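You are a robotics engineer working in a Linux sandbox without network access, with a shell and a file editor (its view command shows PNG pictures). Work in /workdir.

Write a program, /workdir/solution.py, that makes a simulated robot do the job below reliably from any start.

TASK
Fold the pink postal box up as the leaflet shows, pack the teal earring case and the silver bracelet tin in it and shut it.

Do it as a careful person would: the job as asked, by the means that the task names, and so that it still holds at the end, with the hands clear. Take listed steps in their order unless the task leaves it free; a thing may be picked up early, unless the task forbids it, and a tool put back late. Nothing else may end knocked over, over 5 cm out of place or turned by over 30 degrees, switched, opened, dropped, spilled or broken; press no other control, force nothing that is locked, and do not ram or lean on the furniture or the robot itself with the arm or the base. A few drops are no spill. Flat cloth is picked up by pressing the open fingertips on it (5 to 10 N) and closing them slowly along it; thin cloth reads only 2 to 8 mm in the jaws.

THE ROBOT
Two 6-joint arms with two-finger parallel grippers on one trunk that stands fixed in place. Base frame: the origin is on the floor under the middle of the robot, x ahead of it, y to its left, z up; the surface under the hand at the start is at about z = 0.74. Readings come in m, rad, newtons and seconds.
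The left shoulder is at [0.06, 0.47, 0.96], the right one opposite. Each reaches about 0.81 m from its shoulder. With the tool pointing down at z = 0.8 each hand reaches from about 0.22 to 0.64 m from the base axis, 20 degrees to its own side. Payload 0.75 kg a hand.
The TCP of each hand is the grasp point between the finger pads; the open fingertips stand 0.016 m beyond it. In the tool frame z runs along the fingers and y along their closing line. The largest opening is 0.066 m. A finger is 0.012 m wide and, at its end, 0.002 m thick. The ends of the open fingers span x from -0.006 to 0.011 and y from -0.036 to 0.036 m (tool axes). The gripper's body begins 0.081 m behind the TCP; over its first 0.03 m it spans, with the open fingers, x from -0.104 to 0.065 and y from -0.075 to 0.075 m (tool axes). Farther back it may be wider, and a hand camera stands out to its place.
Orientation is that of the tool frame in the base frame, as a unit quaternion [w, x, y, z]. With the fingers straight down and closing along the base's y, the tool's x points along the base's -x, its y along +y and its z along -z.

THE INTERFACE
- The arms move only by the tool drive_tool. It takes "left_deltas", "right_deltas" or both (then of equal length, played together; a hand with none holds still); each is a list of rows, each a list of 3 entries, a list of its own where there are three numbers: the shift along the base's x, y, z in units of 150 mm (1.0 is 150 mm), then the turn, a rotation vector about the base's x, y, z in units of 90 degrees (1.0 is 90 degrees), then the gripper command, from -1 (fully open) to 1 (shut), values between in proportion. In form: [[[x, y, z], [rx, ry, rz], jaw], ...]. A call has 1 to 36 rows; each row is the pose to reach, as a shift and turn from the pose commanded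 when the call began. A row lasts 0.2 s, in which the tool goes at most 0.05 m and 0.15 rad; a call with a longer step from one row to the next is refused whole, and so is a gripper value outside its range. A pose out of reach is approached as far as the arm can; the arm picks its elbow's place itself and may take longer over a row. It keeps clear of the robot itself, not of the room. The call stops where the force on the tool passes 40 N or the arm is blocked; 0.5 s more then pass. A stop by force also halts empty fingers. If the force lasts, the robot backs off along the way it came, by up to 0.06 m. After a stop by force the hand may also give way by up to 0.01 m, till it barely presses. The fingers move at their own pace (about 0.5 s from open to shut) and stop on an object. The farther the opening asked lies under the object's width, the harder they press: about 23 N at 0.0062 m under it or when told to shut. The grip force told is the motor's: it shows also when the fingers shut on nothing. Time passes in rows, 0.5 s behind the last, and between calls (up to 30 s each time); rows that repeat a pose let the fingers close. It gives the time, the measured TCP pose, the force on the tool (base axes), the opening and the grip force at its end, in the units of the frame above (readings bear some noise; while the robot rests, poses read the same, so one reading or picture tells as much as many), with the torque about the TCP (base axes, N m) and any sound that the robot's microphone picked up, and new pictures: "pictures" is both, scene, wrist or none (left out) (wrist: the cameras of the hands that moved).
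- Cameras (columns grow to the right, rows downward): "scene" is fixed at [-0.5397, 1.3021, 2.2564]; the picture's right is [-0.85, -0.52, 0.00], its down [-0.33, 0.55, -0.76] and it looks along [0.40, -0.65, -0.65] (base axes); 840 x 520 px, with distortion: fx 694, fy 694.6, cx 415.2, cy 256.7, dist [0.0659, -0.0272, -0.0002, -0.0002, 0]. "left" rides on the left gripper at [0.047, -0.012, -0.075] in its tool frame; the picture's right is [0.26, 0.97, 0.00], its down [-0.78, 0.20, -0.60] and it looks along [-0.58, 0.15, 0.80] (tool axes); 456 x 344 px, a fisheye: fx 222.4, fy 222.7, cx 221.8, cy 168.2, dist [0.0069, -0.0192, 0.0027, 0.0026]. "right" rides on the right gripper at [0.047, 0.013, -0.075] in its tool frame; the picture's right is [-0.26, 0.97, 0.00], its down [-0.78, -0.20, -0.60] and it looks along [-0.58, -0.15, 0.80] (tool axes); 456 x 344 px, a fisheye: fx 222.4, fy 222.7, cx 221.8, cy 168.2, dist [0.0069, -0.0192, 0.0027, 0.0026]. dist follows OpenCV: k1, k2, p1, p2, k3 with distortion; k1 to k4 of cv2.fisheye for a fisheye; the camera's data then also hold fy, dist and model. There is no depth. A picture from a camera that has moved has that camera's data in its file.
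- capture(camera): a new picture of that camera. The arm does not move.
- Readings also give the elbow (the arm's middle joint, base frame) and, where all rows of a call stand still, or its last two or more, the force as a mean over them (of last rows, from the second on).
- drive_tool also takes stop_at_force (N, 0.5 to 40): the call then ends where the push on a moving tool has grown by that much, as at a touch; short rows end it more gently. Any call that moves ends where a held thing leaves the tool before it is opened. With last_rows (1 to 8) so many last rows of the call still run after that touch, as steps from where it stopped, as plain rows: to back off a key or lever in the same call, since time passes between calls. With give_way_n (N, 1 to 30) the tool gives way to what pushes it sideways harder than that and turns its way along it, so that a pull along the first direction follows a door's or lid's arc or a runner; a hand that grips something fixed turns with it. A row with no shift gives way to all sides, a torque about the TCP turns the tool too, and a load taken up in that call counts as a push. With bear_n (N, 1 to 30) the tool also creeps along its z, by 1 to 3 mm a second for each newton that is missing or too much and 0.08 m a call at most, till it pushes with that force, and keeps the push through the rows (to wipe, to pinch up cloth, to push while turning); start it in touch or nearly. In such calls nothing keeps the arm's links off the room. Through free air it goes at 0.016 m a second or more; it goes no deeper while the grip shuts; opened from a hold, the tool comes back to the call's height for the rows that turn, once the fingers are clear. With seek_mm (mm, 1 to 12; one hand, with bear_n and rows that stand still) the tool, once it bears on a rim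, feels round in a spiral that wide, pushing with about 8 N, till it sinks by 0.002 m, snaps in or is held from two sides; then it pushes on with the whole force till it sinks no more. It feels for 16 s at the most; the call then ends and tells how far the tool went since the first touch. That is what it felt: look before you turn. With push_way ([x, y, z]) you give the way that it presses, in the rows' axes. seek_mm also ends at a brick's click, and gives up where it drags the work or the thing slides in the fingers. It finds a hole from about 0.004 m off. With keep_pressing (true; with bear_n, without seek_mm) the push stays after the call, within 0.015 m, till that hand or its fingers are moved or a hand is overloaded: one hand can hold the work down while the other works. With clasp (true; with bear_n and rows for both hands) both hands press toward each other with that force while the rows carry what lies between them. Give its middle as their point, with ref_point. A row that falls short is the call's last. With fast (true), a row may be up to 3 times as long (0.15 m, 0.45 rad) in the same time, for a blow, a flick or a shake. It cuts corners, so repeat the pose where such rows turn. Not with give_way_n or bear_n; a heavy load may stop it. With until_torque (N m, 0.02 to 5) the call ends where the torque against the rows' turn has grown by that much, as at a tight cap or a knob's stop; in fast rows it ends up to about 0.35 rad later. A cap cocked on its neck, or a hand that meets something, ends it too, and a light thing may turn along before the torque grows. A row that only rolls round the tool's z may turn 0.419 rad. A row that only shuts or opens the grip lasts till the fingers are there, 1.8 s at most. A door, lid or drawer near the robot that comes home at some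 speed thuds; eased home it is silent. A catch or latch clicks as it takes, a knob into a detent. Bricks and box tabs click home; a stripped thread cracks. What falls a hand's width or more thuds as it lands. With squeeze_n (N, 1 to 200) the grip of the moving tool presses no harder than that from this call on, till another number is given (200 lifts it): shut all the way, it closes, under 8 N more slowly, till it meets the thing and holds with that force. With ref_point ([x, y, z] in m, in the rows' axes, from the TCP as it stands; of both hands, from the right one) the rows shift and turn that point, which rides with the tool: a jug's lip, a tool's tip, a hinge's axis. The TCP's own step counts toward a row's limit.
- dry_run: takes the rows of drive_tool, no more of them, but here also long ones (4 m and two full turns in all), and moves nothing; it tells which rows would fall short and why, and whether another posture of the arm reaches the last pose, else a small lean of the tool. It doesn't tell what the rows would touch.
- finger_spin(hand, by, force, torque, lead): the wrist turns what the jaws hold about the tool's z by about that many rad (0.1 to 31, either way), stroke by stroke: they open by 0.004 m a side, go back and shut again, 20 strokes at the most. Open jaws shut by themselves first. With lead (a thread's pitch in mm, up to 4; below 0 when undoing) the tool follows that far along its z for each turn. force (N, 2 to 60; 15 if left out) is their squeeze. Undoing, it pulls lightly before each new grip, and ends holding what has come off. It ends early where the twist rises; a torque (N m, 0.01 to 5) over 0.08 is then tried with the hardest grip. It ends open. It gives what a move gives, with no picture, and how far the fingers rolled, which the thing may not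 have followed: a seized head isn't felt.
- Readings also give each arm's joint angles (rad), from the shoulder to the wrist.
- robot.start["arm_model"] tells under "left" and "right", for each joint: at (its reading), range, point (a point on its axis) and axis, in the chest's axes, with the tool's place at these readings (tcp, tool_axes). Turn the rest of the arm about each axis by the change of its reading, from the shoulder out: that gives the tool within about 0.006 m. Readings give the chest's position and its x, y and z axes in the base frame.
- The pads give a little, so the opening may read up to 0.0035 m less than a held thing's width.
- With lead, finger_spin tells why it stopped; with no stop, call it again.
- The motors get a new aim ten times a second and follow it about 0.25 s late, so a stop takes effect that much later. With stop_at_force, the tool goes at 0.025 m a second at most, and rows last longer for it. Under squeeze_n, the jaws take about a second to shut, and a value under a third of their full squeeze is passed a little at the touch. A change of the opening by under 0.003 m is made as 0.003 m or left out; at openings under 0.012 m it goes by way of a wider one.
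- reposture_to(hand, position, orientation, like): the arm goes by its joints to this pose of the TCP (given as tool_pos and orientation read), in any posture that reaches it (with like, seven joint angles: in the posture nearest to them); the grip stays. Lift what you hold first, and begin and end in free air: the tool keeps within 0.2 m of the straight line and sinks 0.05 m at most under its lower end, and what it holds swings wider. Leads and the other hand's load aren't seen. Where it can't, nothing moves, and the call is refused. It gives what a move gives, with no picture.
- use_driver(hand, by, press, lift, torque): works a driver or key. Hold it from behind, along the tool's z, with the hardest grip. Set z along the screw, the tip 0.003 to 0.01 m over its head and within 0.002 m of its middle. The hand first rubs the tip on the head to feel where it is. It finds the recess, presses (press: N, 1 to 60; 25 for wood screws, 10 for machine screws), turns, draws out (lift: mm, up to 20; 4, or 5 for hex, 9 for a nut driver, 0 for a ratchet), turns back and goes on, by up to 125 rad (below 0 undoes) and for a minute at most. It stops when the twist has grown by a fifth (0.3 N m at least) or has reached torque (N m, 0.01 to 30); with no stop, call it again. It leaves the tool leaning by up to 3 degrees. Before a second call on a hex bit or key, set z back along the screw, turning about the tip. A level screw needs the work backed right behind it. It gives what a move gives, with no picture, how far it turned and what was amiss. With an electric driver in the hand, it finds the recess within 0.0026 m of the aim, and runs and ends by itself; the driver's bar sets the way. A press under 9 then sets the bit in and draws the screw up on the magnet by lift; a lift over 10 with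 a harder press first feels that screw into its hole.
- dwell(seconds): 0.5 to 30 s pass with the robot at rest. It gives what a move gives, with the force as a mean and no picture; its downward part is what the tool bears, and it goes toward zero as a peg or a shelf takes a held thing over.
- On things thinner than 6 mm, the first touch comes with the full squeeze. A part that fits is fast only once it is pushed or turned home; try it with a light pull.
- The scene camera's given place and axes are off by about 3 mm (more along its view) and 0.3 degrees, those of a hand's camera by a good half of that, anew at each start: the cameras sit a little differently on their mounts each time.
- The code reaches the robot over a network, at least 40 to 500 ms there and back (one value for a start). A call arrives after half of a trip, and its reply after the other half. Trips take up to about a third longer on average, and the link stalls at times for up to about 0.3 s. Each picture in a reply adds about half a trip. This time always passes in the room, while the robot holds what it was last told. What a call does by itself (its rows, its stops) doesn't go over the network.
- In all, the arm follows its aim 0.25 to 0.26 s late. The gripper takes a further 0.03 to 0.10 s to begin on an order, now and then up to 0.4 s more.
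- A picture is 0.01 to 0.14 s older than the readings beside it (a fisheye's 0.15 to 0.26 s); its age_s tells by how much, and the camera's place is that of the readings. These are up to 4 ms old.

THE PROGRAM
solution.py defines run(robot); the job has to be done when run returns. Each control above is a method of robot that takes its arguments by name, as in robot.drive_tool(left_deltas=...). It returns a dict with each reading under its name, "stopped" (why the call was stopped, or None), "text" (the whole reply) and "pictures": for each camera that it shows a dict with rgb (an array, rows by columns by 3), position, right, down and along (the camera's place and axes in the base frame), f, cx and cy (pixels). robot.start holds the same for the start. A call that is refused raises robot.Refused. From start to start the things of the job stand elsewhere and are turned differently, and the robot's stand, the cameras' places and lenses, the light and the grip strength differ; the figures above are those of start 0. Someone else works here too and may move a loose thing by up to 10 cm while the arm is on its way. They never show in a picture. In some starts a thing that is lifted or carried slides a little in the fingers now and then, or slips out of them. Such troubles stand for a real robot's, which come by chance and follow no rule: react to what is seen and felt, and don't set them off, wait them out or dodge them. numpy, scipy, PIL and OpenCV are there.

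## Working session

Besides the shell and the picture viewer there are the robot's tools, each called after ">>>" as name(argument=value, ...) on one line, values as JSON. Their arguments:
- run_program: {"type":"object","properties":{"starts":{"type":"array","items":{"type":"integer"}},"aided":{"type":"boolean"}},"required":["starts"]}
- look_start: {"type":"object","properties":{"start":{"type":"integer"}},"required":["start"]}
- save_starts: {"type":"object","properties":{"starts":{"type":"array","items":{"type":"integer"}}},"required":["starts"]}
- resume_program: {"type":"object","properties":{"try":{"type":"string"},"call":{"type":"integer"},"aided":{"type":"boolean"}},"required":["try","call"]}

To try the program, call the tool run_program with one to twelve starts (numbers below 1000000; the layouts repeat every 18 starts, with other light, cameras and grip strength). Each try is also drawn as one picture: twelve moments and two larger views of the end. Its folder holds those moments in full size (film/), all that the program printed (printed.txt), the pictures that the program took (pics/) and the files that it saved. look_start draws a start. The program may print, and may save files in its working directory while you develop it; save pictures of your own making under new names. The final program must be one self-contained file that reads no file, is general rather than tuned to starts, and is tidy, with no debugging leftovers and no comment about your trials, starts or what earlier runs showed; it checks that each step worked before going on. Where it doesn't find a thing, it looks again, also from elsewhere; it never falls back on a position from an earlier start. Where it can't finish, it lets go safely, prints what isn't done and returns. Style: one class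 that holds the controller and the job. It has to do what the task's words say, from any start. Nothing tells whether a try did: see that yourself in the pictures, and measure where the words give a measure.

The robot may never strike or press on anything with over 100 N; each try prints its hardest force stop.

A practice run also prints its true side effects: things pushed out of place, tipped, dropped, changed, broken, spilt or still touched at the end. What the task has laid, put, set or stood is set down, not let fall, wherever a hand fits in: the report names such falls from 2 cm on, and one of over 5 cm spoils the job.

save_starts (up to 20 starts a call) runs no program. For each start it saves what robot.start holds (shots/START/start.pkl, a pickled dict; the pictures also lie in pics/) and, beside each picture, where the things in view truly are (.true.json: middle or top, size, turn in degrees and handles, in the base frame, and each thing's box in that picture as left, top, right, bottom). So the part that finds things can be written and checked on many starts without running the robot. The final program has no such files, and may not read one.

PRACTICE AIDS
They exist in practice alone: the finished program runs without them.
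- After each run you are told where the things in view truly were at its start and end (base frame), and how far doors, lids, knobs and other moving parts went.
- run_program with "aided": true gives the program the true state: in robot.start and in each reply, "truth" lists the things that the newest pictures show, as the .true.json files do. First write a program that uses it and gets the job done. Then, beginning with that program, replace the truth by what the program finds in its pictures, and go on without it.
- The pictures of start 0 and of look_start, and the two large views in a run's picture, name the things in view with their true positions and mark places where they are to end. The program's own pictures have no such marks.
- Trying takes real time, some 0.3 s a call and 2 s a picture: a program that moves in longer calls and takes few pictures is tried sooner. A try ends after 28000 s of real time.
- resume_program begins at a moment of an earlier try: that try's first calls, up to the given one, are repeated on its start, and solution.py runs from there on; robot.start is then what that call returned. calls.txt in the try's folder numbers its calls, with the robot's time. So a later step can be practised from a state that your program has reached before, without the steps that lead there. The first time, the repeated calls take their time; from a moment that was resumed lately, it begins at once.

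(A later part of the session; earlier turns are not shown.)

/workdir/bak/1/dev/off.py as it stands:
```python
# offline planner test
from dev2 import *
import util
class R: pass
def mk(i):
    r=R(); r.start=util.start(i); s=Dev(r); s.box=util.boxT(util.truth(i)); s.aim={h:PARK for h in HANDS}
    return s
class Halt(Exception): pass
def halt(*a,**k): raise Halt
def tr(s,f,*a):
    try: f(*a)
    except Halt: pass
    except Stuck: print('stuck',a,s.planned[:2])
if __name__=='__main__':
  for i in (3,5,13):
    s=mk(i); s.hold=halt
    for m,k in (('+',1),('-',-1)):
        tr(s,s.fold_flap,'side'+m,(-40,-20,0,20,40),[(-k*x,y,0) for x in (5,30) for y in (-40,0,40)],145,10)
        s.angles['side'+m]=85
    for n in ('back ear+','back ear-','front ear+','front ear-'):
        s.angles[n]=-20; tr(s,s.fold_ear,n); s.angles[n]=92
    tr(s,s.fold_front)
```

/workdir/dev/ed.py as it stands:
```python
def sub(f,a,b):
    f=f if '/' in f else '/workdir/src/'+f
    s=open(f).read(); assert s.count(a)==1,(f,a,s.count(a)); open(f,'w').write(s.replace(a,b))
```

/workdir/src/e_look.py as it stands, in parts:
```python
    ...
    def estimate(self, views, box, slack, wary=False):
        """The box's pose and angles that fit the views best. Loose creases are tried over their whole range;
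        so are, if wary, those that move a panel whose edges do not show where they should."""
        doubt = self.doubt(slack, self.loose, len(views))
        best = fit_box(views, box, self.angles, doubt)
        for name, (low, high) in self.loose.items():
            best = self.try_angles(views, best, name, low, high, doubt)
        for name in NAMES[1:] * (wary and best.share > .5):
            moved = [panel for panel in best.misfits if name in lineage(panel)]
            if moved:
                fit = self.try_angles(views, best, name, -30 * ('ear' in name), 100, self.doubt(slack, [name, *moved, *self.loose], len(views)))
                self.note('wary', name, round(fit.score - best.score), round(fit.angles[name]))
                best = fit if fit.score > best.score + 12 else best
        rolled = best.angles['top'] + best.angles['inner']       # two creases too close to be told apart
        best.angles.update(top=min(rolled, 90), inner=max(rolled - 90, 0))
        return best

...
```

```bash
cd /workdir; cat src/e_pack.py src/e_shut.py; cat dev/dev2.py; cat d.sh; cat dev/w1.py dev/xl.py
```

```text
    # ---------------------------------------------------------------- packing

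    def ground(self, P):
        """Height of what lies under points: the box's floor, the pad or the desk."""
        on = [(np.abs(apply(inv(T), P))[..., :2] < half).all(-1)
              for T, half in ((self.box, (.085, .06)), (self.pad, np.divide(PAD[:2], 2)))]
        return TABLE + np.select(on, (CARD, PAD[2]), 0)

    def locate(self, name, view, span):
        """Take an item's pose from a view, if it shows there."""
        (yaws, looks), T = ITEMS[name], self.items.get(name, self.pad)
        for reach, cell in ((span, .002), (.014, .0008)):
            top = self.ground(T[:3, 3]) + ITEM_HEIGHT
            T, contrast = match([view], [(quality, top, pieces) for quality, pieces in looks], T[:2, 3], reach,
                                np.radians(yaws), cell, .004)
        self.note('locate', name, view, T, contrast)
        if contrast > .35:
            self.items[name] = raised(T, self.ground(T[:3, 3]) - TABLE)
            self.blocks[name] = self.items[name], -np.r_[ITEM_WIDTH, ITEM_WIDTH, 0] / 2, np.r_[ITEM_WIDTH / 2, ITEM_WIDTH / 2, ITEM_HEIGHT]
        return contrast > .35

    def find(self, name):
        """Look for an item where it was last, then round that place from farther off."""
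        last = self.items.get(name, self.pad)[:3, 3]
        for distance, offset in [(.22, 0), (.32, 0)] + [(.28, reach * way) for reach in (.09, .2) for way in CIRCLE[::6]]:
            spots = self.viewpoints(apply(inv(self.box), last + offset), (distance,))
            slant = np.linalg.norm(apply(self.box @ spots.paths[:, 0], self.mount['left'][:3, 3])[:, 0, :2] - (last + offset)[:2], axis=1)
            plan = self.choose(self.box, spots._replace(costs=spots.costs + (3 * slant / distance) ** 2))
            if plan.cost < 12:
                self.travel(plan.hand, self.box @ spots.paths[plan.path, 0], OPEN, pictures='wrist')
                view = self.view(plan.hand)
                if {other: self.locate(other, view, .3) for other in ITEMS if other not in self.packed}[name]:
                    return
        raise Stuck(f'the {name} is not to be seen')

    def handling(self, places, grips, costs, touching):
        """Task of coming down with each of the grips on each of the places (item poses in the box frame)."""
        T = (places[:, None] @ grips).reshape(-1, 4, 4)
        return self.task(np.stack([raised(T, .07), T], 1), costs.ravel(), np.full(2, OPEN), [{}, {}], touching)

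    def free_spots(self, h, name):
        """Item poses on the desk or the pad, near an item and nearer to hand h, and their costs."""
        P = self.items[name][:3, 3] + np.array(list(product(*[np.arange(-.24, .25, .02)] * 2, [0])))
        rim = P[:, None] + .04 * CIRCLE
        P[:, 2] = self.ground(P)
        free = (self.off_desk(rim) == 0).all(1) & (self.ground(rim) == P[:, 2:]).all(1) \
            & (self.room_clearance(rim + .02 * EZ, 0) > .005) & (np.abs(apply(inv(self.box), P) - .1 * EY)[:, :2] > (.14, .22)).any(1)
        P = P[free]
        cost = (np.maximum(0, np.linalg.norm((P - self.shoulder[h])[:, :2], axis=1) - .5) / .07) ** 2
        P, cost = P[np.argsort(cost)[:12]], np.sort(cost)[:12]
        return pose(P[:, None], turn(EZ, np.arange(0, 360, 30))).reshape(-1, 4, 4), np.repeat(cost, 12)

    def pack(self, name):
        """Set an item down on the box's floor; one that can only be gripped aslant is first fetched nearer."""
        self.blocks.pop('pad', None)
        self.find(name)
        del self.blocks[name]
        lean, ramp = np.array(list(product(range(-50, 51, 10), (0, -7, 7)))).T
        grips = by_tip(EZ * (3 + np.abs(ramp[:, None]) / 2) * MM, turn(EX, ramp) @ DOWN @ turn(EY, lean))
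        turns = pose(R=turn(EZ, np.arange(0, 360, 90 if len(ITEMS[name][0]) > 1 else 15)))
        slant = (lean / 40) ** 2 + (ramp / 5) ** 2
        take = self.handling(inv(self.box) @ self.items[name] @ turns, grips, np.zeros((len(turns), len(grips))), .02)
        h = self.choose(self.box, take).hand
        effort = np.full((len(turns), len(grips)), 99.)
        order, cost = self.ranked(h, self.box, take)
        effort.flat[take.picks[order]] = cost
        taken = [T[0, 3] for T in self.packed.values()]
        places = np.array([pose((x, .003, CARD), turn(EZ, yaw)) for yaw in (0, 180)
                           for x in ([np.clip(-np.sign(taken[0]) * .072 + taken[0], -.046, .046)] if taken else (-.036, .036))])
        put = self.handling(places, grips, np.tile(effort.min(0) + slant, (len(places), 1)), .02)._replace(hands=[h])
        direct = put.costs.min() < 3
        if direct:
            plan = self.arrange(put)
        else:
            places, costs = self.free_spots(h, name)
            if not len(places):
                raise Stuck(f'no room to fetch the {name} to')
            put = self.handling(inv(self.box) @ places, grips, costs[:, None] + effort.min(0) + slant, .02)._replace(hands=[h])
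            plan = self.choose(self.box, put)
        k = put.picks[plan.path] % len(grips)
        self.note('pack', h, direct, lean[k], ramp[k], effort.min(0)[k], plan.cost)
        if plan.cost > 20:
            raise Stuck(f'the {name} is out of reach')
        self.park(OTHER[h])
        self.take(h, name, turns[effort[:, k].argmin()] @ grips[k])
        if direct:
            self.travel(h, self.box @ raised(put.paths[plan.path, 1], .1), pictures='wrist')
            self.look(h)
        self.set_down(h, self.box @ put.paths[plan.path, 1])
        if self.locate(name, self.view(h), .03):
            T = inv(self.box) @ self.items[name]
            if (np.abs(T[:2, 3] - (0, .004)) < (.05, .02)).all():
                self.packed[name] = T
                del self.blocks[name]

    def take(self, h, name, grip):
        """Look at an item from just above it, grip it and lift it."""
        before = self.items[name]
        self.travel(h, raised(before @ grip, .07), OPEN, pictures='wrist')
        seen = self.locate(name, self.view(h), .05)
        self.blocks.pop(name, None)
        off = gap(self.items[name], before)
        off[5] = (off[5] + np.pi / 4) % (np.pi / 2) - np.pi / 4
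        if not seen or np.linalg.norm(off[:2]) > .02 or abs(off[5]) > .25:
            raise Stuck(f'the {name} is not where it was')
        T = shifted(before, off) @ grip
        self.move(h, raised(T, .025))
        self.settle(h)
        self.move(h, T, .04)
        self.settle(h, 2 * MM, 1)
        self.move(h, T, .3, 0., rest=5)
        self.show('grip', h)
        if abs(self.now[h + '_grip_width'] - ITEM_WIDTH) > .008:
            raise Stuck(f'the {name} is not in the fingers')
        self.load = Load(h, name, T, grip)
        self.move(h, raised(T, .04))

    def set_down(self, h, T):
        self.travel(h, raised(T, .1 if self.ground(T[:3, 3]) == TABLE + CARD else .04))
        self.move(h, raised(T, .012))
        self.settle(h)
        if self.now[h + '_grip_width'] < ITEM_WIDTH - .012:
            raise Stuck(f'the {self.load.name} has slipped out')
        self.move(h, T, .02, push=(0, 0, -3))
        self.show('down', h)
        self.items[self.load.name], self.load = T @ inv(self.load.grip), None
        self.move(h, T, .3, self.now[h + '_grip_width'] + .008, rest=4)
        self.move(h, raised(T, .11), pictures='wrist')

    def put_back(self):
        """Set what a hand still holds down where it was taken; what has fallen is sought under the hand."""
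        h, name, source, grip = self.load
        if self.now[h + '_grip_width'] > ITEM_WIDTH - .012:
            self.move(h, raised(self.tool(h), .03), width=0.)
            self.set_down(h, source)
        else:
            self.items[name], self.load = slid(self.tool(h) @ inv(grip)), None
            self.move(h, raised(self.tool(h), .08), width=OPEN)

    # ---------------------------------------------------------------- shutting

    def touch(self, stroke, name, s, ramp, width=0., force=0., **angles):
        """Way with a fingertip on a panel's outer face, s mm from its crease, when the box has these angles."""
        F = inv(stroke.frame) @ panel_frames({**self.angles, **angles})[name]
        out, _, up = apply(F, np.array([s, 0, -1.5 if width else -3]) * MM) / MM
        return stroke.at(out, up, ramp, width, force * F[:3:2, 2], -1)

    def shut(self):
        """One hand pushes the lid over and backs the box; the other tucks the flap in and presses the lid home."""
        pusher, tucker = Stroke(CREASES['back'], (-15, 0, 15), (0,)), Stroke(CREASES['front'], (-15, 0, 15), (0, -8, 8))
        on_lid, on_flap = partial(self.touch, pusher, 'lid'), partial(self.touch, tucker, 'flap')

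        def cup(lid, force=4):
            """One finger on the lid and the other behind the upright back wall."""
            span = (45 * np.cos(np.radians(lid)) + 10, 45 * np.sin(np.radians(lid)) + 1.5)
            return on_lid(45, np.degrees(np.arctan2(*span)), np.hypot(*span), force, back=90, lid=lid)

        back, lid, flap = (self.angles[name] for name in ('back', 'lid', 'flap'))
        states = [{'back': max(b, back), 'lid': min(max(l, lid), 50)} for b, l in ((45, 0), (60, 2), (75, 4), (88, 20))]

        def over():
            return [on_lid(110, 55, 20, back=back - 12), on_lid(92, 55, 20, back=back - 8)] + [
                on_lid(*way, **state) for way, state in zip(((80, 55, 20), (55, 55, 30, 1), (46, 58, 45, 2), (45, 60, 52, 4)), states)] \
                + [cup(38), cup(50)]

        swept = [{'back': 90, 'lid': a} for a in (38, 50)]
        push = self.stroke_task(pusher, over(), [{}] * 2 + states + swept, .1)
        tuck = self.stroke_task(tucker, [tucker.at(3, 50, 50, 0)] + [on_flap(40, 35, back=90, lid=a, flap=b) for a, b in ((50, flap), (68, 106))],
                                [swept[1], swept[1], {'back': 90, 'lid': 68, 'flap': 106}, swept[0]], .03)
        plan = self.arrange(push, tuck, (np.float32(pusher.grid[push.picks, :1] - tucker.grid[tuck.picks, 0]) / 20) ** 2)
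        h, g = plan.hand, OTHER[plan.hand]
        pusher.pick, tucker.pick = push.picks[plan.path], tuck.picks[plan.other]
        self.note('shut', h, pusher.grid[pusher.pick], tucker.grid[tucker.pick])

        self.travel(g, self.box @ tucker.at(45, 110, 30, 0)[0], OPEN, pictures='wrist')
        self.look(g)
        self.run_stroke(g, [tucker.at(20, 50, 50, 0), tucker.at(3, 50, 50, 0)], .1)
        self.settle(g, 2 * MM)
        self.run_stroke(g, [tucker.at(3, 50, 50, 0, (-.5, 0))], rest=0)
        self.travel(h, self.box @ over()[0][0], .02)
        self.loose.update(back=(85, 90), lid=(40, 65), flap=(40, 60))
        for way in over():
            self.run_stroke(h, [way], .08, 1)
            self.show('push', h)
        self.angles.update(back=89., lid=50.)
        self.show('stop', g)
        self.run_stroke(g, [tucker.at(60, 60, 45, 0), tucker.at(90, 130, 30, 0)], .1, 0)
        self.inspect(.006, [g])
        for bent in (107, 111, 115):
            if self.angles['lid'] < 61:
                self.travel(g, self.box @ raised(on_flap(44, 35)[0], .04), 0.)
                self.run_stroke(g, [on_flap(44, 35, flap=self.angles['flap'] - 12)])
                self.settle(g)
                for way in [on_flap(r, 35, 0, force, flap=a) for r, force, a in ((44, 1, 62), (42, 2, 85), (38, 3, bent))]:
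                    self.run_stroke(g, [way], .04, 1)
                    self.show('bend', g)
            else:
                self.travel(g, self.box @ tucker.at(40, 90, 35, 0)[0], 0.)
                self.run_stroke(g, [tucker.at(10, 72, 35, 0), on_flap(36, 35, 0, 3, flap=bent)], .04)
            for lid in [a for a in (56, 62, 68, 73) if a > self.angles['lid']]:
                self.run_strokes({h: cup(lid), g: on_flap(min(38, 168 - 2 * lid), 35, 0, 3, lid=lid, flap=bent)})
                self.show('in', g)
            self.loose.update(back=(85, 90), lid=(62, 78), flap=(55, 105))
            self.angles.update(lid=72., flap=100.)
            self.run_stroke(g, [tucker.at(30, 85, 35, 0), tucker.at(70, 130, 30, 0)], .08, 0)
            self.inspect(.006, [g])
            if self.angles['flap'] < 82:
                self.loose.update(lid=(40, 65))
                self.run_stroke(h, [cup(50)], .04)
                self.inspect(.006, [g])
            elif self.angles['back'] + self.angles['lid'] > 157:
                break
        else:
            raise Stuck('the flap does not go in')
        self.loose.update(back=(85, 90), lid=(55, 95), flap=(40, 100))
        self.travel(g, self.box @ tucker.at(-22, 135, 30, 0)[0], 0.)
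        self.run_stroke(g, [tucker.at(-22, 95, 30, 0)], rest=0)
        self.run_stroke(g, [tucker.at(-22, 62, 30, 0, (0, -3)), tucker.at(-22, 53, 30, 0, (0, -6))], .03, 12)
        self.show('down', g)
        self.run_stroke(h, [on_lid(55, 40, 60, back=70, lid=60), on_lid(100, 40, 60, back=55, lid=55)], .08, 0)
        self.run_stroke(g, [tucker.at(-22, 70, 30, 0), tucker.at(-10, 130, 30, 0)], .05, 0)
        self.angles.update(lid=92., flap=86.)
import sys, pickle, os, glob, time, copy
SRC=''.join(open(f).read() for f in sorted(glob.glob('/workdir/src/[a-y]_*.py')))
_p=f'/tmp/_all_{os.getpid()}.py'; open(_p,'w').write(SRC)
exec(compile(SRC,_p,'exec'))
sys.path.insert(0,'/workdir/dev')
np.set_printoptions(suppress=True,precision=3,linewidth=200)
TN={'back wall':'back','front wall':'front','left side':'side-','right side':'side+','wall top':'top','inner wall':'inner','left back ear':'back ear-','right back ear':'back ear+','left front ear':'front ear-','right front ear':'front ear+','lid':'lid','lid flap':'flap','left lid wing':'wing-','right lid wing':'wing+'}
AB={'back ear-':'eB-','back ear+':'eB+','front ear-':'eF-','front ear+':'eF+','side-':'s-','side+':'s+','wing-':'w-','wing+':'w+'}
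def flat_pose(x,y,yaw): return pose((x,y,TABLE),rot(EZ*yaw))
def fmt(v,n=0): return ','.join(f'{x:.{n}f}' for x in v)
class Dev(BoxPacker):
    """truth is only printed, never used"""
    quiet=True; tpose=None; stepno=0
    def __init__(s,robot):
        s.log=[('start',{},robot.start,None)]; s.ncall=0; s.states={}; s.fits=[]; s.shown={}; s.t0=time.time()
        if robot.start.get('t',1)==0: super().__init__(robot)
        else: s.robot=robot; s.now=robot.start
        s.T={}; s.tang={}; s.upd(robot.start); s.out=open('detail.txt','w')
    def p(s,*a): print(*a,file=s.out,flush=True)
    def upd(s,r):
        if r.get('truth'):
            s.seen={}
            for t in r['truth']:
                n=t['name'].replace('pink postal box','').strip(); s.T[n]=t
                if n in TN: s.tang[TN[n]]=t['now']; s.seen[TN[n]]=t
            if len(s.seen)>=3: s.tpose=s.fitbox()
    def titems(s):
        return {k:pose(np.array(s.T[n]['centre'])-EZ*.009,turn(EZ,s.T[n]['yaw'])) for k,n in (('case','teal earring case'),('tin','silver bracelet tin'))}
    def fitbox(s):
        F=panel_frames(s.tang); A=np.array([F[n][:3,3] for n in s.seen]); B=np.array([t['pivot'] for t in s.seen.values()])
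        a,b=A.mean(0),B.mean(0); A=A-a; B=B-b
        yaw=np.arctan2((A[:,0]*B[:,1]-A[:,1]*B[:,0]).sum(),(A[:,:2]*B[:,:2]).sum())
        p=b-rot(EZ*yaw)@a
        return flat_pose(p[0],p[1],yaw)
    def call(s,name,**k):
        r=super().call(name,**k); s.ncall+=1; s.upd(r)
        for l in r.get('text','').split('\n'):
            if l and "stops so far" not in l and not l.startswith(('left_','right_','chest','t:','left joints','right joints')) and name!='capture': s.p('   >>',s.ncall,l[:150])
        s.log.append((name,{},r,dict(tool={h:s.tool(h) for h in HANDS},box=s.box,tpose=s.tpose,tang=dict(s.tang),angles=dict(s.angles),n=s.ncall)))
        return r
    def save(s):
        s.states[s.ncall]=pickle.dumps({k:v for k,v in s.__dict__.items() if k not in('robot','log','states','sightings','lens','out','fits','t0')})
    def back(s,run,call,start=None):
        f=glob.glob(f'/workdir/runs/{run:03d}_start'+('*' if start is None else str(start)))[0]
        st=pickle.load(open(f+'/states.pkl','rb')); s.__dict__.update(pickle.loads(st[call])); s.now={k:v for k,v in s.now.items() if k!='pictures'}
        s.lens={h:s.unpack(v) for h,v in st['lens'].items()}; s.sightings=[]; s.__dict__.setdefault('packed',{})
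        for v in s.lens.values(): v.cover=v.hidden
    @staticmethod
    def pack_view(v): return (v.pic,v.T,v.hand,v.q,v.hidden)
    @staticmethod
    def unpack(p):
        v=View(*p[:4]); v.hidden=p[4]; v.cover|=v.hidden; return v
    def dump(s):
        for e in s.log[1:]: e[2].pop('pictures',None); e[2].pop('truth',None)
        s.states['lens']={h:s.pack_view(v) for h,v in s.lens.items()}
        pickle.dump((s.log,s.mount),open('log.pkl','wb')); pickle.dump(s.states,open('states.pkl','wb')); pickle.dump(s.fits,open('fits.pkl','wb'))
    def perr(s,B):
        if s.tpose is None: return ''
        d=gap(inv(s.tpose)@B,np.eye(4)); return f'{fmt(d[:3]*1e3)},{np.degrees(d[5]):.1f}'
    def note(s,what,*a):
        n=f'#{s.ncall}'
        if what=='step': s.save(); s.p(f'== {a[0]} {n} t={s.now["t"]:.0f} real={time.time()-s.t0:.0f}')
        elif what=='plan': s.p(f'plan {a[0].hand} {a[0].cost:.1f} at {fmt(s.box[:2,3],2)},{np.degrees(heading(s.box))%360:.0f}')
        elif what=='stroke': s.p(f'  stroke {fmt(a[0])} hold {fmt(apply(a[1],EZ*TIP)[:2]*1e3)} z {fmt(a[1][:3,2],1)}')
        elif what=='slide': s.p(f'slide {n} {a[0].hand} {a[0].cost:.1f} by {fmt(a[1][:2],2)},{np.degrees(a[1][2]):.0f}')
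        elif what=='route':
            if a[0]>1.5: s.p(f'  route {n} cost {a[0]:.1f}')
        elif what=='sight': s.p(f'  sight {a[0].hand[0]} {a[1].share:.2f} {a[1].count}'); s.fits.append(dict(what=what,n=s.ncall,views=[s.pack_view(a[0])],fit=a[1]._asdict(),tpose=s.tpose,tang=dict(s.tang)))
        elif what=='still': s.p('still',np.array(a[0])*1e3,''.join(a[1]))
        elif what=='calib': s.p(f'calib {n} rms {np.sqrt(np.mean(a[0]**2)):.2f} box {s.perr(s.box)}',*[h[0]+' '+fmt(np.degrees(s.calib[h][:6]),1) for h in HANDS])
        elif what=='marks': s.p(f'pad {fmt(a[0][:2,3],3)} {a[1]:.2f} leaflet {fmt(a[2][:2,3],3)},{np.degrees(heading(a[2])):.0f} {a[3]:.2f}')
        elif what in('look','inspect'):
            V,f=a; B=V[0].T@inv(f.cameras[0])@f.box if what=='look' else f.box
            ang=' '.join(f'{AB.get(k,k)}={v:.0f}'+(f'({s.tang[k]:.0f})' if k in s.tang else '')+('!' if abs(v-s.tang.get(k,v))>4 else '') for k,v in f.angles.items() if k in s.loose or what=='inspect' and abs(v-s.tang.get(k,v))>2.5)
            s.p(f'  {what} {n} {V[0].hand[0] if what=="look" else ""} sh {f.share:.2f} n {f.count} err {s.perr(B)} {ang}')
            s.fits.append(dict(what=what,n=s.ncall,views=[s.pack_view(v) for v in V],fit=f._asdict(),tpose=s.tpose,tang=dict(s.tang),box=s.box,angles=dict(s.angles),loose=dict(s.loose)))
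        elif what=='locate':
            t=s.T.get({'earring case':'teal earring case','bracelet tin':'silver bracelet tin'}[a[0]])
            s.p(f'  locate {n} {a[0][-4:]} {a[3]:.2f} at {fmt(a[2][:2,3],3)}',f"err {fmt((a[2][:2,3]-t['centre'][:2])*1e3)},{(np.degrees(heading(a[2]))-t['yaw']+45)%90-45:.0f}" if t else '')
            s.fits.append(dict(what=what,n=s.ncall,name=a[0],views=[s.pack_view(a[1])],T=a[2],contrast=a[3],truth=t))
        else: s.p(what,n,*a)
    def recover(s):
        import traceback; s.p('RECOVER',s.ncall,sys.exc_info()[1],[x.name for x in traceback.extract_tb(sys.exc_info()[2])[1:]]); super().recover()
    def show(s,label,h=None,y=0,cam=None):
        if s.quiet is True or s.quiet and label not in s.quiet or s.tpose is None: return
        for c in (cam or h or 'scene').split(): s.call('capture',camera=c)
        b=s.T.get('',{})
        txt=f"    {label:6s}#{s.ncall} box {s.perr(s.box)}"+(f" t{b['tilt']}" if b.get('tilt') else '')+' '+' '.join(f'{AB.get(k,k)}={v:.0f}' for k,v in s.tang.items() if abs(v-s.shown.get(k,0))>.8)
        s.shown.update({k:v for k,v in s.tang.items() if abs(v-s.shown.get(k,0))>.8})
        if h:
            T=inv(s.tpose)@s.tool(h); x=(4.5-5.5*np.tanh(8*T[2,0]))*MM
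            txt+=f" | {h[0]} {fmt(apply(T,[x,y,TIP])*1000,1)} F {fmt(s.box[:3,:3].T@s.now[h+'_contact_force'])} w{s.now[h+'_grip_width']*1000:.0f}"
        s.p(txt)
    def work(s):
        super().work(); s.save(); s.p('END',s.ncall,'t',s.now['t'],'real',round(time.time()-s.t0))
    def go(s,first=0,last=99):
        for k,step in enumerate(s.steps()):
            if first<=k<=last: s.stepno=k; s.achieve(*step)
        s.save(); s.p('END',s.ncall,'t',s.now['t'],'real',round(time.time()-s.t0))
def main(robot,f):
    s=Dev(robot)
    try: f(s)
    except Stuck as e:
        import traceback; s.p('STUCK',s.ncall,e,[(x.name,x.lineno) for x in traceback.extract_tb(e.__traceback__)[2:]]); print('STUCK',e)
    finally: s.dump()
#!/bin/bash
# d.sh RUN [START] : detail of a run
d=$(ls -d /workdir/runs/$(printf %03d $1)_start${2:-*} | head -1); cut -c1-${W:-175} $d/detail.txt; tail -n 6 $d/printed.txt | cut -c1-200
from off import *
def ev(arg):
    run,st=arg; out=[]
    s=restore(run,sorted(k for k in pickle.load(open(f'/workdir/runs/{run:03d}_start{st}/states.pkl','rb')) if k!='lens')[0],st)
    for f in pickle.load(open(f'/workdir/runs/{run:03d}_start{st}/fits.pkl','rb')):
        if f['what']!='inspect': continue
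        log=[]; s.note=lambda w,*a: log.append(f'{AB.get(a[0],a[0])}:{a[1]}>{a[2]}')
        s.box,s.angles,s.loose=f['box'],f['angles'],f['loose']; V=[s.unpack(v) for v in f['views']]; t=time.time()
        fit=s.estimate(V,s.box,.008,True)
        tang=dict(f['tang']); r=tang.get('top',0)+tang.get('inner',0); tang.update(top=min(r,90),inner=max(r-90,0))
        bad=' '.join(f'{AB.get(k,k)}={v:.0f}({tang[k]:.0f})' for k,v in fit.angles.items() if abs(v-tang.get(k,v))>5)
        if log or bad: out.append(f"{st} #{f['n']} sh {fit.share:.2f} {time.time()-t:.1f}s {' '.join(log)} | {bad}")
    return '\n'.join(out)
if __name__=='__main__':
    from multiprocessing import Pool
    with Pool(2) as p:
        for t in p.imap(ev,[tuple(map(int,a.split(','))) for a in sys.argv[1:]]): print(t)
from dev2 import *
def probe(s,h,names):
    s.call('capture',camera=h); 
    if not all(n in s.seen for n in names[-1:]): s.call('capture',camera='scene')
    return '/'.join(f'{s.tang.get(n,0):.0f}' for n in names)
def state(s,h,st,edge):
    o,u=s.tip(h,st); F=(s.box@st.frame)[:3,:3].T@s.now[h+'_contact_force']
    return f'({o-edge:.1f},{u+1.45:.1f} F{F[0]:.0f},{F[2]:.0f})'
def attempt(s,h,st,edge,names,N,mode,top=13,gap=5,bite=3):
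    st.offset=np.zeros(2); st.width=66.; txt=f'{mode} N{N} '
    s.run_stroke(h,[st.at(edge+gap,8)]); s.settle(h)
    s.run_stroke(h,[st.at(edge+gap,-1.5),st.at(edge+gap,-1.5,push=(0,-4))],.02,3)
    out,level=s.tip(h,st); txt+=state(s,h,st,edge)
    st.offset[1]=level+1.5
    if mode[0]=='f':
        q=s.ik(h,s.reading(h)); s.aim[h]=q; s.lag[h]=np.zeros(6); s.bias[h]=np.zeros(6)
        st.width=66-2*(out-edge+bite); Z=np.zeros(3)
        s.play({h:[(q,OPEN,Z)]*1+[(q,w*MM,Z) for w in np.linspace(66,st.width,5)[1:]]+[(q,st.width*MM,Z)]*2})
        txt+=state(s,h,st,edge)
        s.run_stroke(h,[st.at(edge,-1.5,push=(-N,-2))],.01,3)
    else:
        s.run_stroke(h,[st.at(edge,-1.5,push=(-N,-2))],.01,3)
    txt+=state(s,h,st,edge)
    out,up=s.tip(h,st); st.offset[0]=np.clip(out+1-edge,-4,4)
    s.run_stroke(h,[st.arc(a,edge,N,lower=1.5) for a in np.linspace(0,top,4)],.03,2)
    txt+=state(s,h,st,edge*np.cos(np.radians(top)))+' -> '+probe(s,h,names)
    s.run_stroke(h,[st.arc(top,edge+14),st.at(edge+14,25)])
    st.offset=np.zeros(2); st.width=66.
    s.p('   ',txt)
def trial(s,names,stations,spots,variants,force=22):
    frame=CREASES[names[0]].copy(); frame[:3,3]=np.mean([CREASES[n][:3,3] for n in names],0)
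    length=(OUTLINES[names[-1]][:,0].max()+np.linalg.norm((CREASES[names[-1]]-frame)[:3,3]))/MM
    st=Stroke(frame,stations,(7,10)); angles=[0,45,90,120,150]
    s.better_place=lambda *a:None
    try:
        h=s.begin(st,[lambda a=a:st.arc(a,length-12*(a>0)) for a in angles],[{names[0]:a} for a in angles],.08,spots,force,askew=len(stations)>1)
    except Stuck as e: s.p('skip',names,e); return
    r=unit((s.tool(h)[:3,3]-s.shoulder[h])*[1,1,0]); s.p('@@',names,h,'radial',fmt((s.box@frame)[:3,:3].T@r,1),'grid',fmt(st.grid[st.pick]))
    try:
        for v in variants:
            (attempt if len(v)>1 and isinstance(v[1],str) else stepwise)(s,h,st,length,(["front"] if len(names)>1 else [])+names,*v); s.look(h)
    except Stuck as e: s.p('STUCK',e); s.recover()
    s.inspect()
def all_trials(s,variants,force=22):
    for k,m in ((1,'+'),(-1,'-')):
        trial(s,['side'+m],(-40,-20,0,20,40),[(-k*x,y,0) for x in (5,30,55) for y in (-40,-20,0,20,40)],variants,force)
    trial(s,['top','inner'],(-8,0,8),FLOOR_BACK,variants,force)
    for k,m in ((1,'+'),(-1,'-')):
        trial(s,['wing'+m],[20*k],[(-k*x,y,0) for x in (-10,20,50) for y in (140,160,180,200,220)],variants,force)
    trial(s,['flap'],(-30,-15,0,15,30),[(x,y,0) for x in (-30,0,30) for y in (135,150,165)],variants,force)
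def stepwise(s,h,st,edge,names,N,arcs=(6,14,22,30,40,50,60),gap=5):
    st.offset=np.zeros(2); txt=f'N{N} '
    s.run_stroke(h,[st.at(edge+gap,8)]); s.settle(h)
    s.run_stroke(h,[st.at(edge+gap,-1.5),st.at(edge+gap,-1.5,push=(0,-4))],.02,3)
    out,level=s.tip(h,st); txt+=state(s,h,st,edge)
    st.offset[1]=level+1.5
    s.run_stroke(h,[st.at(edge,-1.5,push=(-N,-2))],.01,3)
    txt+=state(s,h,st,edge); s.p(txt)
    out,up=s.tip(h,st); st.offset[0]=np.clip(out+1-edge,-4,4)
    for a in arcs:
        s.run_stroke(h,[st.arc(a,edge,N,lower=1.5)],.03,0)
        p=probe(s,h,names); s.call('dwell',seconds=.5); o,u=s.tip(h,st); F=panel_frames(s.tang)[names[-1]]; E=apply(inv(st.frame)@F,[OUTLINES[names[-1]][:,0].max(),0,0])/MM
        s.p('    ',a,state(s,h,st,edge),p,f'edge {E[0]-edge:.1f},{E[2]+1.45:.1f} box {s.perr(s.box)}')
    s.run_stroke(h,[st.arc(arcs[-1],edge+20),st.arc(20,edge+24)]); st.offset=np.zeros(2)
```

```bash
cd /workdir; PYTHONPATH=dev python3 - <<'E'
from ed import sub
sub('e_look.py',"NAMES[1:] * (wary and best.share > .5)","NAMES[1:] * bool(wary and best.share > .5)")
E
cd dev; time python3 w1.py 62,1 62,4 62,10 60,3 57,3; cd ..; ./d.sh 62 1 | sed -n '/raising the front wall/,$p' | head -70
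```

```text
1 #381 sh 0.88 1.0s front:1>1 | 
1 #446 sh 0.80 1.8s front:154>40 | 
1 #504 sh 0.82 1.7s s-:0>90 eF-:0>91 | 
1 #578 sh 0.77 3.3s front:1>88 top:0>90 inner:0>90 | 
1 #908 sh 0.76 2.5s front:0>88 top:0>90 inner:3>89 | 
4 #109 sh 0.88 1.5s s+:6>0 eB+:0>0 | 
4 #310 sh 0.87 2.4s s+:7>86 eF+:7>80 | 
4 #399 sh 0.81 1.3s s-:304>47 | 
4 #412 sh 0.92 0.8s s-:280>47 | 
10 #191 sh 0.12 0.2s  | eB+=120(85) s-=85(68) eB-=-12(-7)
10 #213 sh 0.89 1.8s s-:55>69 | eB-=2(-7)
10 #463 sh 0.81 2.3s front:211>18 | 
10 #482 sh 0.85 2.4s front:75>11 | top=7(16)
10 #501 sh 0.87 2.4s front:172>21 | 
3 #576 sh 0.81 0.2s  | eB+=84(90) eB-=85(90)
3 #597 sh 0.81 0.2s  | eB+=84(89)
3 #607 sh 0.79 3.8s front:0>90 top:0>90 inner:7>31 s+:0>88 eB+:3>99 | eB+=84(90)
3 #527 sh 0.82 2.1s front:0>89 top:0>90 inner:1>89 | 
3 #551 sh 0.79 2.3s front:0>89 top:0>90 inner:0>54 | 
== raising the front wall #431 t=1019 real=584
plan left 0.2 at 0.36,0.01,233
  stroke -15,0,0,1 hold -23,28 z -0.3,-0.2,-0.9
  look #432 r sh 0.89 n 122 err -3,1,-0,-0.2 
  look #435 l sh 0.91 n 36 err -3,1,-0,-0.1 
  inspect #446  sh 0.78 n 603 err -3,-1,0,0.4 front=41(44) top=46(40)!
== locking the inner wall #446 t=1063 real=608
slide #446 left 0.0 by 0.02,0.03,-12
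  look #449 l sh 0.85 n 129 err -2,-1,-1,0.4 
  inspect #459  sh 0.80 n 510 err -2,-1,0,0.6 top=44(41)
plan left 1.5 at 0.38,0.04,221
  stroke -15,0,-30,1 hold -0,34 z -0.1,-0.6,-0.8
  look #461 r sh 0.86 n 181 err -2,0,-0,0.7 
  look #464 l sh 0.63 n 123 err -2,0,-1,0.3 
   >> 475 stopped in row 2 (left hand): the held thing left the tool; the commanded pose is now the measured one
  inspect #493  sh 0.88 n 496 err -2,-0,0,0.6 front=88(90) top=90(70)! inner=89(109)!
== raising a wing #493 t=1160 real=660
slide #493 left 0.0 by -0.04,0.03,-36
  look #495 l sh 0.87 n 62 err -3,-1,-0,0.1 
   >> 500 heard: click, click
  inspect #504  sh 0.82 n 545 err -2,-2,0,0.4 top=90(80)! inner=89(99)!
plan right 0.5 at 0.35,0.07,185
  stroke -20,10,-15,1 hold 50,141 z -0.2,0.3,-0.9
  look #507 l sh 0.84 n 47 err -1,-4,0,0.3 
  look #512 r sh 0.72 n 60 err -0,-2,0,0.5 
  look #523 r sh 0.69 n 44 err -3,-6,-1,0.7 w-=16(12)
    over  #527 box 0,-8,-1,2.0 s+=89 eF+=90 front=90 top=80 inner=99 s-=90 eF-=90 w-=170 | r -51.7,190.8,8.7 F -3,-1,1 w66
    over  #530 box 0,-8,-1,2.1 w-=168 | r -52.2,188.8,9.7 F -4,-2,0 w66
  inspect #537  sh 0.85 n 541 err -2,-3,0,-0.0 top=90(81)! inner=90(99)! eF-=92(90) w-=97(97)
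== raising a wing #537 t=1270 real=715
slide #537 left 0.0 by -0.02,-0.00,36
  look #539 l sh 0.88 n 68 err -2,-2,-0,0.1 
  inspect #548  sh 0.85 n 582 err -3,-1,0,0.2 top=90(81)! inner=90(98)! eF+=92(90) eF-=92(90)
plan right 0.6 at 0.34,0.06,215
  stroke 20,10,30,1 hold -19,140 z 0.1,0.4,-0.9
  route #548 cost 4.2
  look #550 l sh 0.81 n 103 err -3,-1,0,0.1 
  look #554 r sh 0.76 n 144 err -3,-3,-0,-0.1 
  look #563 r sh 0.81 n 140 err -5,-1,2,-0.4 w+=15(14)
    over  #567 box -4,-0,2,-0.7 top=81 inner=98 w+=158 w-=97 | r 45.8,193.0,15.2 F -1,-1,1 w66
    over  #570 box -4,-0,2,-0.7 w+=160 | r 45.5,194.3,14.0 F -7,0,-0 w66
  inspect #578  sh 0.77 n 600 err -3,-1,0,0.2 top=90(81)! inner=90(98)! eF+=92(90) w+=92(92) eF-=92(90)
== raising the flap #578 t=1376 real=768
plan right 2.2 at 0.34,0.06,216
  stroke -30,10,-15,-1 hold -0,136 z 0.4,0.4,-0.8
  look #581 l sh 0.78 n 51 err -2,-3,0,-0.0 
  look #584 r sh 0.84 n 59 err -1,0,-1,0.6 
  look #601 r sh 0.91 n 41 err -1,-0,-1,0.6 flap=0(-0)
  look #619 r sh 0.86 n 41 err -1,-0,-1,0.7 flap=0(-0)
  look #635 r sh 0.88 n 41 err -1,0,-1,0.6 flap=1(-0)
  look #652 r sh 0.88 n 40 err -1,-0,-1,0.5 flap=1(-0)
RECOVER 652 None []
  inspect #660  sh 0.83 n 519 err -2,-0,0,0.5 top=90(82)! inner=90(98)! flap=-2(0) eF+=92(90) eF-=92(90)
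== raising the flap #660 t=1515 real=839
plan right 2.4 at 0.34,0.06,216
  stroke 30,10,0,-1 hold 0,136 z -0.4,0.4,-0.8
  look #663 l sh 0.85 n 91 err -1,-5,-1,0.3 
  look #666 r sh 0.83 n 85 err -1,0,-1,0.3 
  look #684 r sh 0.86 n 46 err -2,-0,-0,0.1 flap=2(-0)
  look #701 r sh 0.93 n 48 err -1,-0,0,0.1 flap=1(-0)
  look #716 r sh 0.84 n 47 err -1,0,-0,0.2 flap=0(-0)
  look #731 r sh 0.86 n 47 err -2,0,0,0.2 flap=1(-0)
RECOVER 731 None []
  inspect #739  sh 0.81 n 520 err -2,-1,0,0.2 top=90(82)! inner=90(97)! flap=-0(0) eF+=92(90) eF-=92(90)
== raising the flap #739 t=1651 real=910
plan right 3.5 at 0.34,0.06,216
  stroke -30,17,-15,-1 hold 1,135 z 0.2,0.3,-0.9
  look #741 l sh 0.90 n 128 err -1,-1,0,0.2 
  look #744 r sh 0.82 n 69 err -1,-0,-0,0.6 
  look #762 r sh 0.84 n 42 err -1,0,-1,0.6 flap=0(-0)
real	0m35.345s
user	1m5.317s
sys	0m1.763s
```

```bash
cd /workdir; cat dev/ed.py dev/off.py dev/tr.py; ls runs | tail -20; cat solution.py
```

```text
def sub(f,a,b):
    f=f if '/' in f else '/workdir/src/'+f
    s=open(f).read(); assert s.count(a)==1,(f,a,s.count(a)); open(f,'w').write(s.replace(a,b))
from dev2 import *
def restore(run,call,start):
    class R: start={'t':1}
    os.chdir('/tmp'); s=Dev(R); s.back(run,call,start); s.out=sys.stdout; return s
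from dev2 import *
import util
log,_=util.load(glob.glob(f'/workdir/runs/{int(sys.argv[1]):03d}_start{sys.argv[5] if len(sys.argv)>5 else "*"}')[0]); a,b=int(sys.argv[2]),int(sys.argv[3]); names=sys.argv[4].split(',')
for name,_,r,d in log[1:]:
    if a<=d['n']<=b and name!='capture':
        txt=f"{d['n']} t{r.get('t',0):.0f} "+' '.join(f"{k}={d['tang'].get(k,0):.0f}" for k in names)
        for h in HANDS:
            T=inv(d['box'])@d['tool'][h]; txt+=f" | {h[0]} {fmt(apply(T,[(4.5-5.5*np.tanh(8*T[2,0]))*MM,0,TIP])*1e3,1)} F {fmt(d['box'][:3,:3].T@r[h+'_contact_force'])}"
        print(txt)
053_start9
054_start3
055_start3
056_start3
057_start3
058_start3
059_start3
060_start3
061_start0
061_start1
061_start10
061_start4
062_start0
062_start1
062_start10
062_start4
063_start1
064_start1
065_start10
066_start10
import sys; sys.path.insert(0,'/workdir/dev')
from xl import *
def job(s):
    s.back(62,336,10); trial(s,['top','inner'],(-8,0,8),FLOOR_BACK,[(10,(10,20,30,45,60,70,80,90,100,110,120))],28)
def run(robot): main(robot,job)
```

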